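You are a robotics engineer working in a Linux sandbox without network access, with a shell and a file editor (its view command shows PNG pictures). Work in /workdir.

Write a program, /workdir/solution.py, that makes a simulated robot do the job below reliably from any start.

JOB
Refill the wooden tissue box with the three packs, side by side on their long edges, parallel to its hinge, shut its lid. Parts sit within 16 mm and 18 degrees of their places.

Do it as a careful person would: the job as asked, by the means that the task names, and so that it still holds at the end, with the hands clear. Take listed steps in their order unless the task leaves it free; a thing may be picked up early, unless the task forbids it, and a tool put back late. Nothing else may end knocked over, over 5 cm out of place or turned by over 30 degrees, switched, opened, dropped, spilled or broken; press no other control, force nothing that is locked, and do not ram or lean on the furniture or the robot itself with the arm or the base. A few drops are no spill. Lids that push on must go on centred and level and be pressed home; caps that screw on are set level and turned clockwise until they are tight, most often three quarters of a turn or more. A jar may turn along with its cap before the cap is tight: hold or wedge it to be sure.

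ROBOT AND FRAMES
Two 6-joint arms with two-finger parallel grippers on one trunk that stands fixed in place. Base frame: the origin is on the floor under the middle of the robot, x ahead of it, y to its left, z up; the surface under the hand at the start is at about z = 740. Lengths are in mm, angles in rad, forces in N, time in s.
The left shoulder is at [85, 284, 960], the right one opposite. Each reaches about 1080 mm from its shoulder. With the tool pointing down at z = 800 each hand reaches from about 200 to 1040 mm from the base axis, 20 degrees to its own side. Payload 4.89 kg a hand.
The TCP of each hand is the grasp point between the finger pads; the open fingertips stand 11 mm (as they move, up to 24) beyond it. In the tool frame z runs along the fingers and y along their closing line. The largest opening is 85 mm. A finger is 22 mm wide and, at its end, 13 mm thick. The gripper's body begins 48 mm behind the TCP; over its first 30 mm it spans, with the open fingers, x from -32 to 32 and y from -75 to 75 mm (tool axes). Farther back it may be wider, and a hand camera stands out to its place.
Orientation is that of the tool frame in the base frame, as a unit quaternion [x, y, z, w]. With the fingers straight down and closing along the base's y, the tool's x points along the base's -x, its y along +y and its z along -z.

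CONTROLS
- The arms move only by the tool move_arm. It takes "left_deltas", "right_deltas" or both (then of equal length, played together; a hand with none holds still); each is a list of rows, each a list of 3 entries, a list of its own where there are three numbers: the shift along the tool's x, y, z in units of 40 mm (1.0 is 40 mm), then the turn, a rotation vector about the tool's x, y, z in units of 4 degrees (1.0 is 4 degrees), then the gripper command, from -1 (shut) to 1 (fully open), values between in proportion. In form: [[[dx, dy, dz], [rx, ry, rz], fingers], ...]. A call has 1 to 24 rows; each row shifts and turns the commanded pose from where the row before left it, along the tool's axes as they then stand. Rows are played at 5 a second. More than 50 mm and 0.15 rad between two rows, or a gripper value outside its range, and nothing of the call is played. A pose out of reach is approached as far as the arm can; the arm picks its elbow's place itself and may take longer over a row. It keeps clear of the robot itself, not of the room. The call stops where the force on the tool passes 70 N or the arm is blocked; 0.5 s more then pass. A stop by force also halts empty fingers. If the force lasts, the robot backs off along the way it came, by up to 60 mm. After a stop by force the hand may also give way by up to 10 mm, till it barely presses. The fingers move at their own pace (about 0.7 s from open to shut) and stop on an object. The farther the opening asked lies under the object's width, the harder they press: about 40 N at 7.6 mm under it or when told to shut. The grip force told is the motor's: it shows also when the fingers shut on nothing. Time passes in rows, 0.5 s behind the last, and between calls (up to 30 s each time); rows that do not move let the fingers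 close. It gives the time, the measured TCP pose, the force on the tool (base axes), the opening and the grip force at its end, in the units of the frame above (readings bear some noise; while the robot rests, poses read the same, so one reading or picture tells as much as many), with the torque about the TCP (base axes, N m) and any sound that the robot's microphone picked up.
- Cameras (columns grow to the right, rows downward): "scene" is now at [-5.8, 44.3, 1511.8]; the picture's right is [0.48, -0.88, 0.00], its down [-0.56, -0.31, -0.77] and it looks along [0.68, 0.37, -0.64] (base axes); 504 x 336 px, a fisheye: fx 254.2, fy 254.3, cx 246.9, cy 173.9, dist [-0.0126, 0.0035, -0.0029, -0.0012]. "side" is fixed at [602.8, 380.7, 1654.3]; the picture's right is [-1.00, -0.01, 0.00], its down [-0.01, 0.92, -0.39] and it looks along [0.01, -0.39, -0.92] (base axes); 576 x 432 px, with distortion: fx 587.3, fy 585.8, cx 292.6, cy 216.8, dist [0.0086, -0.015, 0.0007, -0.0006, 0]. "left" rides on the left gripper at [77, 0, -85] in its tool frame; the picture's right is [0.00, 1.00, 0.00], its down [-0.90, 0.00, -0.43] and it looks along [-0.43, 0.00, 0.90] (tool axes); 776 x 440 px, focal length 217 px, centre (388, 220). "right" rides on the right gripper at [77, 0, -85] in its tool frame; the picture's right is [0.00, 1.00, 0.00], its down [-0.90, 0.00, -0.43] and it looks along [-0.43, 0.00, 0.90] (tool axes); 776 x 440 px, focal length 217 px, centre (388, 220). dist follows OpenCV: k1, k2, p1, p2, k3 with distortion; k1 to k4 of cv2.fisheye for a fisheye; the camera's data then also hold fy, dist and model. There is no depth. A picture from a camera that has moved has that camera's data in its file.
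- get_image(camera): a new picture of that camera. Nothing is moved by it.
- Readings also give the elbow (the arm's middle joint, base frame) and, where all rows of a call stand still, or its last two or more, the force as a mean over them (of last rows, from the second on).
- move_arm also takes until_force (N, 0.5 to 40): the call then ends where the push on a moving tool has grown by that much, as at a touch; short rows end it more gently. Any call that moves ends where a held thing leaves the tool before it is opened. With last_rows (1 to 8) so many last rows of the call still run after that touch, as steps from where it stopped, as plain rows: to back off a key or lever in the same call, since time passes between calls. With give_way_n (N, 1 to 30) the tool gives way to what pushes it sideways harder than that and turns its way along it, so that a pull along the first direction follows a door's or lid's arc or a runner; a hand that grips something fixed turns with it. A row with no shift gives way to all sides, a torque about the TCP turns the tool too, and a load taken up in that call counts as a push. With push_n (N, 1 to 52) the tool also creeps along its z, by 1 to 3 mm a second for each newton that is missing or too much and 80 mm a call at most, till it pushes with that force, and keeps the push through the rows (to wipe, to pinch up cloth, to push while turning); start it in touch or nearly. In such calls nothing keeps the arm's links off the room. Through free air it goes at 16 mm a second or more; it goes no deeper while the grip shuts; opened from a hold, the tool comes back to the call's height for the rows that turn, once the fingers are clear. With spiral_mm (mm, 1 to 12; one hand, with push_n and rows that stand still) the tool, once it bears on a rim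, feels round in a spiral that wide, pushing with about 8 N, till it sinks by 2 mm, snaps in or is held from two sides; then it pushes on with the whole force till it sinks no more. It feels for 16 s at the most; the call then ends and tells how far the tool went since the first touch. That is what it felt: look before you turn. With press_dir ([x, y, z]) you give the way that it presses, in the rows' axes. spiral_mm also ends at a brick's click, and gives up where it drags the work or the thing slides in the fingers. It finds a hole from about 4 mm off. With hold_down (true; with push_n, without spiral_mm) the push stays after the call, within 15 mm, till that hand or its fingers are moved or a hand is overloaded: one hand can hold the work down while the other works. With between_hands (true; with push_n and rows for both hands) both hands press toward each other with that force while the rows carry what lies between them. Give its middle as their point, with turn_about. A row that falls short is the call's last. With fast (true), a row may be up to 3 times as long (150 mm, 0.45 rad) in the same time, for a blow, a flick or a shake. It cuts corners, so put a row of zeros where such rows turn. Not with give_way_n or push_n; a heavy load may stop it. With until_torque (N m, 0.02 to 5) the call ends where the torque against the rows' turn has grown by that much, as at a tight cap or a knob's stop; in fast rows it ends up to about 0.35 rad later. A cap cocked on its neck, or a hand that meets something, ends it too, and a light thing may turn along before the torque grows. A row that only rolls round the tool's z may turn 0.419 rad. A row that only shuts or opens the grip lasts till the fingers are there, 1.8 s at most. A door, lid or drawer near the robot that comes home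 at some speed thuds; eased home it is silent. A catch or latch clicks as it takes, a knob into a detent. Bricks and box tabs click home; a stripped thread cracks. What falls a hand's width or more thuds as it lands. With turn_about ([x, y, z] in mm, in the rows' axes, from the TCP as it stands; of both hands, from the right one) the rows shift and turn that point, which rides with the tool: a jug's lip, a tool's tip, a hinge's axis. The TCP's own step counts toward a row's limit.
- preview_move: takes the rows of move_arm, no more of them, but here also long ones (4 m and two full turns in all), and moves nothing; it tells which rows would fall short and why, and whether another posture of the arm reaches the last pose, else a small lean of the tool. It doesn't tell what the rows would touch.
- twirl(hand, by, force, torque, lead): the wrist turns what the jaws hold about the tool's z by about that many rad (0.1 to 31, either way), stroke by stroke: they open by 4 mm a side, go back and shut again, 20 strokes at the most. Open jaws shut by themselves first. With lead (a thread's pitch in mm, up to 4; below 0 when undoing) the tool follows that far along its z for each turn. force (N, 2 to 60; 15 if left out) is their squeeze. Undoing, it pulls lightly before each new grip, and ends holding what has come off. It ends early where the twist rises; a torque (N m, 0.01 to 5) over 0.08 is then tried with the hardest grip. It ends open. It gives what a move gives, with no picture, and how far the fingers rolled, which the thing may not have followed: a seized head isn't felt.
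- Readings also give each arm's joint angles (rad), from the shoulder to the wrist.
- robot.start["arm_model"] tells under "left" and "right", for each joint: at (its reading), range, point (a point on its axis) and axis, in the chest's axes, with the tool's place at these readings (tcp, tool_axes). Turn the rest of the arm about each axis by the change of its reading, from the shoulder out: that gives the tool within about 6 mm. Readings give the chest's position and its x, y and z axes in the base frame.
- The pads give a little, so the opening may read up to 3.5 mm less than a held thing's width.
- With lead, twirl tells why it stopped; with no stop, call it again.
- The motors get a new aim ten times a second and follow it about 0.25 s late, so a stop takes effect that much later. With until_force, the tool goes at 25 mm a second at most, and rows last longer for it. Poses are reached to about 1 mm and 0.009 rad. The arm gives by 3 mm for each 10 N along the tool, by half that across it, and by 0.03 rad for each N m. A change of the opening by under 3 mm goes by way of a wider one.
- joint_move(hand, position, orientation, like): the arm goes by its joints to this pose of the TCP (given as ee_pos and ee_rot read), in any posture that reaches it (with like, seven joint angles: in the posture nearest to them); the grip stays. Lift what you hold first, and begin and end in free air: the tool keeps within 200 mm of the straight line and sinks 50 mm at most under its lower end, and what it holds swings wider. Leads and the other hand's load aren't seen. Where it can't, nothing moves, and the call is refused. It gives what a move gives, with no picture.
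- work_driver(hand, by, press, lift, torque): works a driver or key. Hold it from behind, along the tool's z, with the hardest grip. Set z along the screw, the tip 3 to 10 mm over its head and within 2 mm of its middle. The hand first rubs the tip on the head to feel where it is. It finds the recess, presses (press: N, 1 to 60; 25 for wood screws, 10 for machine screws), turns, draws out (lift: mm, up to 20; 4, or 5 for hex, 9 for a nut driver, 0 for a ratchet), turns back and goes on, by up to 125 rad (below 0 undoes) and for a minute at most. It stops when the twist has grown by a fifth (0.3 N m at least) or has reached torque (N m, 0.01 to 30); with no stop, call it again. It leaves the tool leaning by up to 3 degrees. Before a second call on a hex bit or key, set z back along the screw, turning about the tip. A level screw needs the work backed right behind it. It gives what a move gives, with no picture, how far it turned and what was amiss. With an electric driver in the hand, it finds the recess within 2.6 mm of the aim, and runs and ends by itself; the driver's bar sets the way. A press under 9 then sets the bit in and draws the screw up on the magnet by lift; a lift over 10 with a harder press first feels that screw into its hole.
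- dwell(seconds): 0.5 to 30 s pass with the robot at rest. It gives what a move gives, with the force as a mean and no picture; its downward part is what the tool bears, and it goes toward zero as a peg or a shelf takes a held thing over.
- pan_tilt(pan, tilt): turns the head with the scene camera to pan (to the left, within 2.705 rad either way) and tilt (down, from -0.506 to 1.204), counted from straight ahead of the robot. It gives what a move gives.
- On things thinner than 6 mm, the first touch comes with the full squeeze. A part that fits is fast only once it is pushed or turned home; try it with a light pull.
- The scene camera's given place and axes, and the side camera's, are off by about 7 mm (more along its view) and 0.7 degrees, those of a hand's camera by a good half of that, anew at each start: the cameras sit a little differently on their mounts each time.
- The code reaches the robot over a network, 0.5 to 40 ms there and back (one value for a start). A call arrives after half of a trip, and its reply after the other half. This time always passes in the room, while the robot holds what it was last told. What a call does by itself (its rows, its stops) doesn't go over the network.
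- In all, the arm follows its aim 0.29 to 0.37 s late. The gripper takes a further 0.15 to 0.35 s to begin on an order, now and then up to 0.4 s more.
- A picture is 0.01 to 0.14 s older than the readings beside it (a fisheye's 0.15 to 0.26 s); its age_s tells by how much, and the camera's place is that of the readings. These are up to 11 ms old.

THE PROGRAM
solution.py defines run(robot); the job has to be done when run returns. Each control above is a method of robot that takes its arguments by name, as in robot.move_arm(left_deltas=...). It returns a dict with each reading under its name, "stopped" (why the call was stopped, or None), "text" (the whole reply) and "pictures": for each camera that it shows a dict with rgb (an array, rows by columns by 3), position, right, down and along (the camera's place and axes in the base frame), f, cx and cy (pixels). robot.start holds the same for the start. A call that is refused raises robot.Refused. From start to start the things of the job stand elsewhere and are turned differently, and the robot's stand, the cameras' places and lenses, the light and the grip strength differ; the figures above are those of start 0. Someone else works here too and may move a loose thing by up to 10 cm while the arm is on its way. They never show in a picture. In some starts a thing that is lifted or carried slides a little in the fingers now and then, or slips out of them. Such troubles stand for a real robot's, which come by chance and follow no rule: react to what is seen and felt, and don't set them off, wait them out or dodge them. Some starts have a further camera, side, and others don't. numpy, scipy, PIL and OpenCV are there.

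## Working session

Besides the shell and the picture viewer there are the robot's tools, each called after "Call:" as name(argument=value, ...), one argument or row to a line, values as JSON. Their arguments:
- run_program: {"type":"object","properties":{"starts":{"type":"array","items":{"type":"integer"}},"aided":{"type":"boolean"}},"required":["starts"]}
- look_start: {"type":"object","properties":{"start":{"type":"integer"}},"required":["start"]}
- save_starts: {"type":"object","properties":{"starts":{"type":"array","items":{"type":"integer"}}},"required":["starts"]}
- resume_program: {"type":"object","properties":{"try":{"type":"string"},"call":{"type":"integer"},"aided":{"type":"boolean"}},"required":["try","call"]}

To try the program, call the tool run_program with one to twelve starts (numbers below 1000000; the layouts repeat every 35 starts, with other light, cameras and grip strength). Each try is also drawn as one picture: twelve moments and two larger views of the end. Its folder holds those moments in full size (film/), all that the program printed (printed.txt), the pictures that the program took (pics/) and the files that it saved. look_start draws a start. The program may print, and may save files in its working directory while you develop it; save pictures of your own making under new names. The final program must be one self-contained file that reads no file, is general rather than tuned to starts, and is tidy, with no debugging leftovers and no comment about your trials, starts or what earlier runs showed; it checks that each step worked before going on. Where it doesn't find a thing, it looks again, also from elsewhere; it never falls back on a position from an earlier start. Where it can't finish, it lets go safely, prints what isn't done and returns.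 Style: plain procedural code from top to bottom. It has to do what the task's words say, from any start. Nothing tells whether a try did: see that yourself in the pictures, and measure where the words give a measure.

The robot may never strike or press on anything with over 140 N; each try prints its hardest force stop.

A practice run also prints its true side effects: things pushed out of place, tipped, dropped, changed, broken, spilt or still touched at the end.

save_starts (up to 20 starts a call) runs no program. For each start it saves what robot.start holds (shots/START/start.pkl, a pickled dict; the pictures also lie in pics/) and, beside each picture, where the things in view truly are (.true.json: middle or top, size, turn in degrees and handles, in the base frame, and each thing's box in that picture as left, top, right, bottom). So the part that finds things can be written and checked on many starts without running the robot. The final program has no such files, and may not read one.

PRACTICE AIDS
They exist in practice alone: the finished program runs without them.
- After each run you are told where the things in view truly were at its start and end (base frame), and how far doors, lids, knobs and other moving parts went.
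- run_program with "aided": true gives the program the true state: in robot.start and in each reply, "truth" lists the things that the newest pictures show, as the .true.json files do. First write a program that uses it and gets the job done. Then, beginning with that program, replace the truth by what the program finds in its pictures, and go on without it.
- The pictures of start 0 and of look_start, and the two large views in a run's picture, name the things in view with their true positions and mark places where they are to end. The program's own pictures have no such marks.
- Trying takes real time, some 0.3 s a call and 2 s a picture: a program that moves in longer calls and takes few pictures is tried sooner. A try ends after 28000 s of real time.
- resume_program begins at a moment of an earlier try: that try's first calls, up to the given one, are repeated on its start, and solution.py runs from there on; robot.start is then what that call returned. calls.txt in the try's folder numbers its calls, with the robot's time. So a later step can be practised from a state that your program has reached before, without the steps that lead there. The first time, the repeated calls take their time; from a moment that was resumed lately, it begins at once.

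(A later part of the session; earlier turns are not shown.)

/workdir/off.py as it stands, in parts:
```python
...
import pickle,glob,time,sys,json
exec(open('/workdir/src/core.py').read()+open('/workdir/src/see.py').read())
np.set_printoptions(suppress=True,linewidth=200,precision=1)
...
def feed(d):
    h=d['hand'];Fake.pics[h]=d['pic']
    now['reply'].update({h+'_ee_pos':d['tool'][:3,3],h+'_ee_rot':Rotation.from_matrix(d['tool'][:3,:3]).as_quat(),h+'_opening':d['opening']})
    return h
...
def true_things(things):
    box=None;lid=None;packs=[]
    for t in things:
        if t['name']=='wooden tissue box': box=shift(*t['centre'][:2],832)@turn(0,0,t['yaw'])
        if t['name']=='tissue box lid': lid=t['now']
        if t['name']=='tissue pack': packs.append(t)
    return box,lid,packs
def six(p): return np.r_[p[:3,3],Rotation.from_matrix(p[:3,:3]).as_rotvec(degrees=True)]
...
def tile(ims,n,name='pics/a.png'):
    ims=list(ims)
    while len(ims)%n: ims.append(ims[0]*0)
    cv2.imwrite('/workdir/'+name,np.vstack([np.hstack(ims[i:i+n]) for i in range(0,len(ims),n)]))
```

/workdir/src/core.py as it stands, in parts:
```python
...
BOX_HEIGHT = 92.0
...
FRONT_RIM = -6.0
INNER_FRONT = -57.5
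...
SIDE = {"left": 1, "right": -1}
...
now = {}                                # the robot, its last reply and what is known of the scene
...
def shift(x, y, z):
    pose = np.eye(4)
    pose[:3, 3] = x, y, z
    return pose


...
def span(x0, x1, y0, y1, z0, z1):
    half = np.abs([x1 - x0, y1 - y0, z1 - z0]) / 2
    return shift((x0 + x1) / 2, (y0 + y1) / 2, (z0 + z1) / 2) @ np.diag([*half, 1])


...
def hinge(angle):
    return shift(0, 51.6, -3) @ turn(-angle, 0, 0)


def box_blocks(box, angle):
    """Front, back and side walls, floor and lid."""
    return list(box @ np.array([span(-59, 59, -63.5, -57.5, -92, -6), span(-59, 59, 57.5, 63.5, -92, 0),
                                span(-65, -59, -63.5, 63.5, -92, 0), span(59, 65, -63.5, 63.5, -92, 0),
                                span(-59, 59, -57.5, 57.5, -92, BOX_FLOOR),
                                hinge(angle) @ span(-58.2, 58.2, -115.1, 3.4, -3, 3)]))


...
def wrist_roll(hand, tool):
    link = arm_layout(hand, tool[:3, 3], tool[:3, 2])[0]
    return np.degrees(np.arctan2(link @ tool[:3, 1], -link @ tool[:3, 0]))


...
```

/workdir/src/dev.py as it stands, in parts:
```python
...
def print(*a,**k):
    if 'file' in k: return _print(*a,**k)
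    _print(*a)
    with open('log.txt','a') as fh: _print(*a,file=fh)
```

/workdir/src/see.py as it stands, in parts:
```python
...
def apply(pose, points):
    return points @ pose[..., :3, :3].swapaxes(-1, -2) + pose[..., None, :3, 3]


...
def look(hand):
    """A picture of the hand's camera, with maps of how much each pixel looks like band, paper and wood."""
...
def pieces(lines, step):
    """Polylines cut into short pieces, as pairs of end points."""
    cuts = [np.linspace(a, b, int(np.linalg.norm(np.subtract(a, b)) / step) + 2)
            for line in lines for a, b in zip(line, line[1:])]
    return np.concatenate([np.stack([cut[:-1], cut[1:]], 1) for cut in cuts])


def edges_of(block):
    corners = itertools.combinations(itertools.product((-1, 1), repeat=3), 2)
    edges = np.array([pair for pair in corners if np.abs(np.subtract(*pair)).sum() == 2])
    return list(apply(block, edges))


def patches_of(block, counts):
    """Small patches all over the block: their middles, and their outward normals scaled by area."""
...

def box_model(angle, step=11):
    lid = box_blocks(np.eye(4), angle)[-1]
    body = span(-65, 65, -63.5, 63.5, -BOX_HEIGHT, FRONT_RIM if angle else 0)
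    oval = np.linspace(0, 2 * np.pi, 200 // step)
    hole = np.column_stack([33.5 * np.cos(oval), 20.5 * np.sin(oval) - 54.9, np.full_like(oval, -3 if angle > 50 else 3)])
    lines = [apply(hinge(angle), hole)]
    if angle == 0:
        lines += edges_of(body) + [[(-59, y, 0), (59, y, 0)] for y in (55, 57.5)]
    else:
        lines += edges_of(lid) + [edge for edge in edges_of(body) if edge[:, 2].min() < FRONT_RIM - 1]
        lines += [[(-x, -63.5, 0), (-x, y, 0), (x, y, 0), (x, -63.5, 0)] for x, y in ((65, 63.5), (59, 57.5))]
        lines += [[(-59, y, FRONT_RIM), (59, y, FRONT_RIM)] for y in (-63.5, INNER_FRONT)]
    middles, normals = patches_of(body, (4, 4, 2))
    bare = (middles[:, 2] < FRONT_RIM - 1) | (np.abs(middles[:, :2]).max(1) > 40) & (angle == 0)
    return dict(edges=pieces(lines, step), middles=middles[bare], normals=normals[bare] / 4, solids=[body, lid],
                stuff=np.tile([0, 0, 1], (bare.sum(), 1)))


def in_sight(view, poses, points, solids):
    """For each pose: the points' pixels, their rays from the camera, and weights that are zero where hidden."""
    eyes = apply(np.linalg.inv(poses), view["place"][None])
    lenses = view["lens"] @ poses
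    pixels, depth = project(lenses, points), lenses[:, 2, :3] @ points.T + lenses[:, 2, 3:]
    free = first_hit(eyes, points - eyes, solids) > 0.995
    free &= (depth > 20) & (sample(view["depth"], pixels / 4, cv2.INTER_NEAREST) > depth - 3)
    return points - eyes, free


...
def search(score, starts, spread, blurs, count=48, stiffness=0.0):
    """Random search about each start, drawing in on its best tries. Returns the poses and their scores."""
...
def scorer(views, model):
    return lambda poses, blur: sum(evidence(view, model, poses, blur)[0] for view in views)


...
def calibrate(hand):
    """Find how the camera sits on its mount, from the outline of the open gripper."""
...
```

View /workdir/pics/a.png

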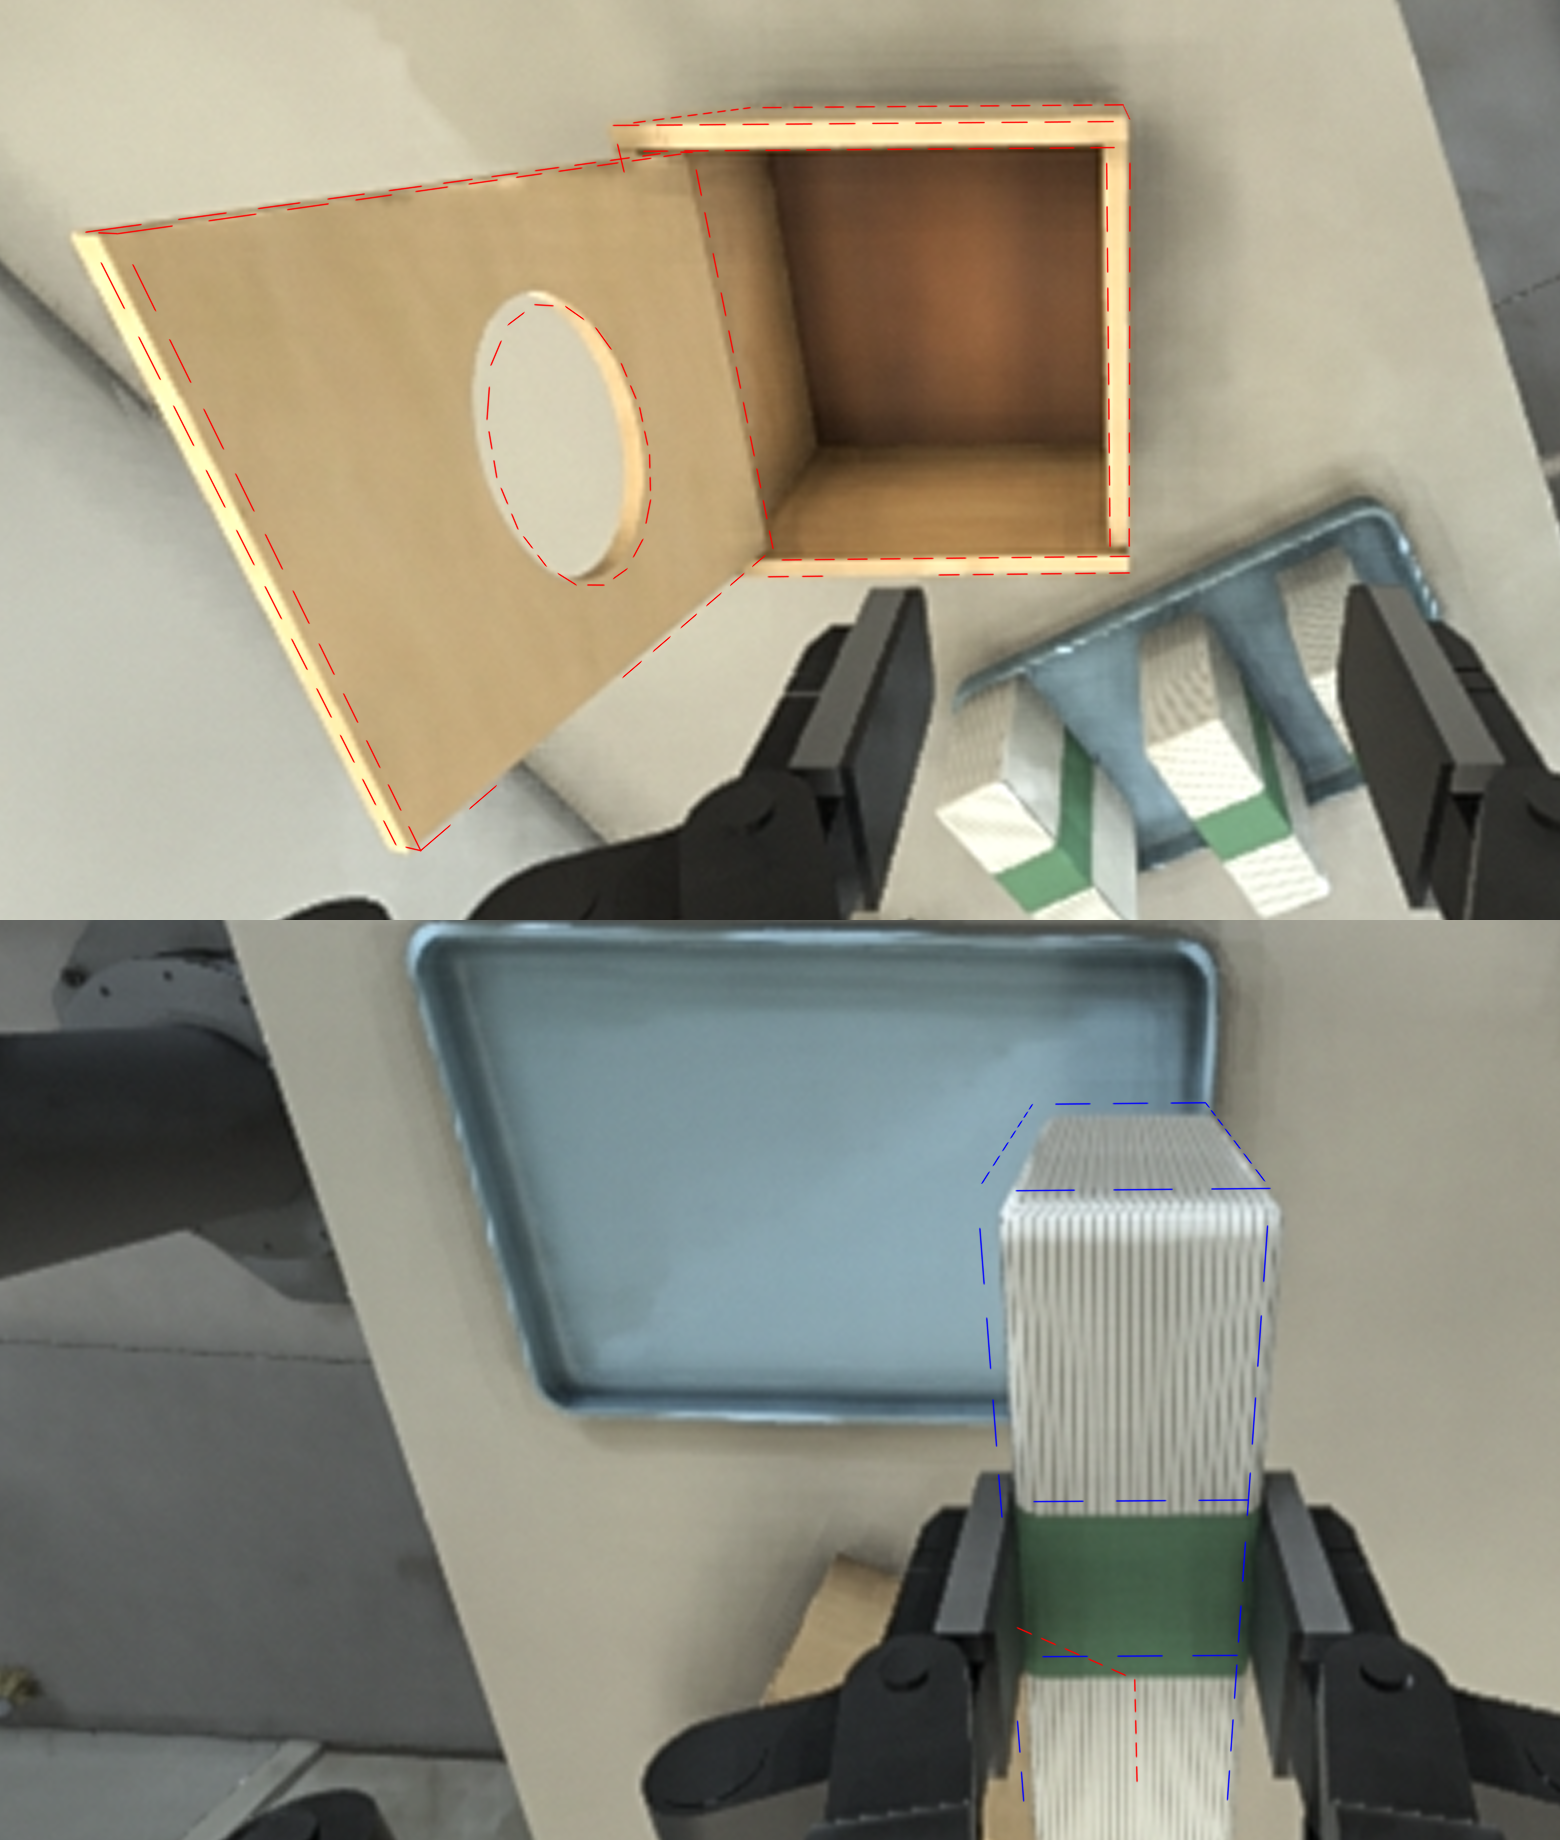

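```bash
cd /workdir && python3 - <<'E'
s=open('src/see.py').read()
a=s.index('def box_model');b=s.index('def in_sight')
s=s[:a]+'''def box_model(angle, step=11, with_lid=True):
    """Edges and wooden surface of the box, with its lid at this angle."""
    lid, is_open = box_blocks(np.eye(4), angle)[-1], angle > 50
    body = span(-65, 65, -63.5, 63.5, -BOX_HEIGHT, FRONT_RIM)
    lines = [edge for edge in edges_of(body) if edge[:, 2].min() < FRONT_RIM - 1]
    lines += [[(-65, -63.5, 0), (-65, 63.5, 0), (65, 63.5, 0), (65, -63.5, 0)], [(-59, 57.5, 0), (59, 57.5, 0)]]
    middles, normals = patches_of(body, (4, 4, 2))
    middles, normals = middles[normals[:, 2] == 0], normals[normals[:, 2] == 0]
    if is_open:
        lines += [[(-59, y, FRONT_RIM), (59, y, FRONT_RIM)] for y in (-63.5, INNER_FRONT)]
        lines += [[(x, 57.5, 0), (x, -63.5, 0), (x * 65 / 59, -63.5, 0)] for x in (-59, 59)]
    if with_lid:
        face, oval = -3 if is_open else 3, np.linspace(0, 2 * np.pi, 200 // step)
        on_lid = [np.column_stack([33.5 * np.cos(oval), 20.5 * np.sin(oval) - 54.9, np.full_like(oval, face)]),
                  [(58, 3.4, face), (58, -115.1, face), (-58, -115.1, face), (-58, 3.4, face), (58, 3.4, face)]]
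        lines += [apply(hinge(angle), np.array(line)) for line in on_lid + [[(-58, -115.1, 3), (58, -115.1, 3)]] * is_open]
        spots, outward = patches_of(lid, (4, 4, 1))
        solid = np.linalg.norm(spots - lid[:3, 3], axis=1) > 40
        middles, normals = np.vstack([middles, spots[solid]]), np.vstack([normals, outward[solid]])
    return dict(edges=pieces(lines, step), middles=middles, normals=normals / 3, solids=[body, lid],
                stuff=np.tile([0, 0, 1], (len(middles), 1)))


'''+s[b:]
s=s.replace("angle > 50\n","bool(angle > 50)\n")
open('src/see.py','w').write(s)
E
cat > t5.py <<'E'
exec(open('off.py').read())
R=[]
for run in sorted(glob.glob('runs/01[56]_*')):
    now.update(mount={h:np.eye(4) for h in SIDE})
    for f in sorted(glob.glob(run+'/v*.pkl')):
        d=pickle.load(open(f,'rb'));h=feed(d);box,lid,T=true_things(d['truth'])
        if d['tag']=='cal': calibrate(h);continue
        if d['tag']!='box' or d['load'] is not None or box is None or lid<100: continue
        v=look(h)
        (p,),_=search(scorer([v],box_model(104,with_lid=False)),box[None],[1,1,0,0,0,1],[1]*10)
        (pz,),_=search(scorer([v],box_model(104,with_lid=False)),box[None],[1,1,1,0,0,1],[1]*14,100)
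        m=box_model(104);n=len(box_model(104,with_lid=False)['edges']);m['edges']=m['edges'][n:]
        H=hinge(104)@shift(0,-55,0)
        sc=scorer([v],m)
        (l,),_=search(lambda P,b:sc(P@np.linalg.inv(H),b),(p@H)[None],[1,1.5,1.5,1,.5,.5],[2,2,1.4,1.4]+[1]*12,100,2)
        R.append(np.r_[six(np.linalg.inv(box)@p)[[0,1,5]],six(np.linalg.inv(box)@pz)[:3],six(np.linalg.inv(p@H)@l)]);print(f[5:],h[0],round(wrist_roll(h,d['tool'])),R[-1],lid)
print(np.median(R,0),np.std(R,0))
E
python3 t5.py
```

```text
015_start0/v006_box.pkl r 50 [-0.4 -0.3 -0.  -0.7 -0.2  1.   0.6 -0.7  0.5  0.   0.2 -0.1] 104.0
015_start0/v011_box.pkl r 49 [-0.6  0.1 -0.4 -0.9  0.1  1.5  0.7 -0.1  1.3 -0.3  0.1 -0.3] 104.0
015_start0/v016_box.pkl r 50 [-0.3  0.1 -0.2 -0.6  0.1  1.2 -0.1 -1.1 -0.7 -0.2 -0.7  0.2] 104.0
016_start1/v006_box.pkl r -48 [ 0.6  0.7  0.7  0.7  0.6  0.8  1.  -0.5  0.8 -0.5 -0.2  0.5] 104.0
016_start1/v011_box.pkl r -47 [ 0.7  0.6  0.5  0.7  0.6  0.3  1.  -0.7  0.5 -0.2 -0.1  0.1] 104.0
016_start1/v016_box.pkl r -48 [ 0.6  0.7  0.4  0.6  0.7 -0.1  1.  -0.8  0.7  0.3 -0.1  0.1] 104.0
016_start1/v021_box.pkl l 89 [ 0.2  0.6  0.  -0.2  0.7  2.1 -0.2 -1.3  0.3  0.4 -0.2  0.1] 104.0
016_start2/v006_box.pkl r 9 [ 0.3 -0.7  0.3  0.6 -0.7  1.1  0.5 -1.   1.8  0.1  0.2 -0.4] 104.0
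016_start2/v011_box.pkl r 8 [ 0.2 -0.4  0.2  0.2 -0.3 -0.2  0.4  0.1  2.1 -0.9  0.4 -0.1] 104.0
016_start2/v016_box.pkl r 8 [ 0.6 -0.2  0.   0.8 -0.2  1.1  0.2  0.3  2.3 -0.9  0.1 -0.1] 104.0
016_start2/v021_box.pkl l -36 [ 0.7 -0.3 -0.1  1.  -0.4  1.4 -0.1 -0.5  1.4 -0.5 -0.   0. ] 104.0
016_start3/v007_box.pkl r -69 [-1.2  0.3 -0.1 -1.3  0.3  1.1  0.2 -0.9  0.1  0.2 -0.1  0.1] 104.0
016_start3/v012_box.pkl r -68 [-1.3  0.4 -0.2 -1.4  0.4  0.7 -0.1 -0.6  0.2 -0.1  0.3 -0.1] 104.0
016_start5/v006_box.pkl r 60 [ 0.1 -1.1  0.2  0.2 -1.2 -0.4  0.3 -0.8  0.7  0.  -0.2 -0. ] 104.0
016_start5/v011_box.pkl r 59 [-0.5 -1.  -0.  -0.6 -1.   1.   0.4 -1.3 -0.4  0.1  0.5 -0.6] 104.0
016_start5/v016_box.pkl r 59 [-0.8 -0.1  0.3 -1.1 -0.3  2.3  0.8 -1.1 -0.6  0.4 -0.1  0.2] 104.0
016_start6/v008_box.pkl r 22 [-1.   0.4  0.2 -1.1  0.4  0.7  0.3 -1.1  0.4  0.   0.6 -0.2] 104.0
016_start6/v013_box.pkl r 22 [-1.5  0.6  0.2 -1.5  0.6  0.3  0.3 -1.   0.3 -0.1 -0.2  0.3] 104.0
016_start6/v018_box.pkl r 22 [-1.1  0.3 -0.  -1.1  0.3 -0.1 -0.1 -1.6  0.1  0.8  0.1  0.1] 104.0
016_start6/v027_box.pkl r 23 [-1.2  0.7 -0.2 -1.3  0.6  0.4  0.3 -1.1  0.2  0.3  0.1  0.1] 104.0
016_start7/v006_box.pkl r 47 [ 1.1  0.4 -0.5  1.3  0.5  1.2  0.4 -0.2  0.8  0.  -0.3 -0.2] 104.0
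016_start7/v011_box.pkl r 46 [ 0.6  0.3 -0.1  0.6  0.3  0.1  1.1 -0.4  0.8  0.2 -0.2  0.4] 104.0
016_start7/v016_box.pkl r 45 [ 1.   0.4 -0.2  1.3  0.5  0.4  0.9 -0.1  1.   0.2 -0.4  0.4] 104.0
016_start7/v021_box.pkl l 8 [ 0.5 -0.3 -0.3  0.5 -0.3  0.1  1.5 -1.4 -0.2  0.4  0.   0.5] 104.0
[ 0.1  0.3 -0.  -0.   0.3  0.8  0.4 -0.8  0.5  0.  -0.1  0.1] [0.8 0.5 0.3 0.9 0.5 0.7 0.4 0.5 0.8 0.4 0.3 0.3]
```

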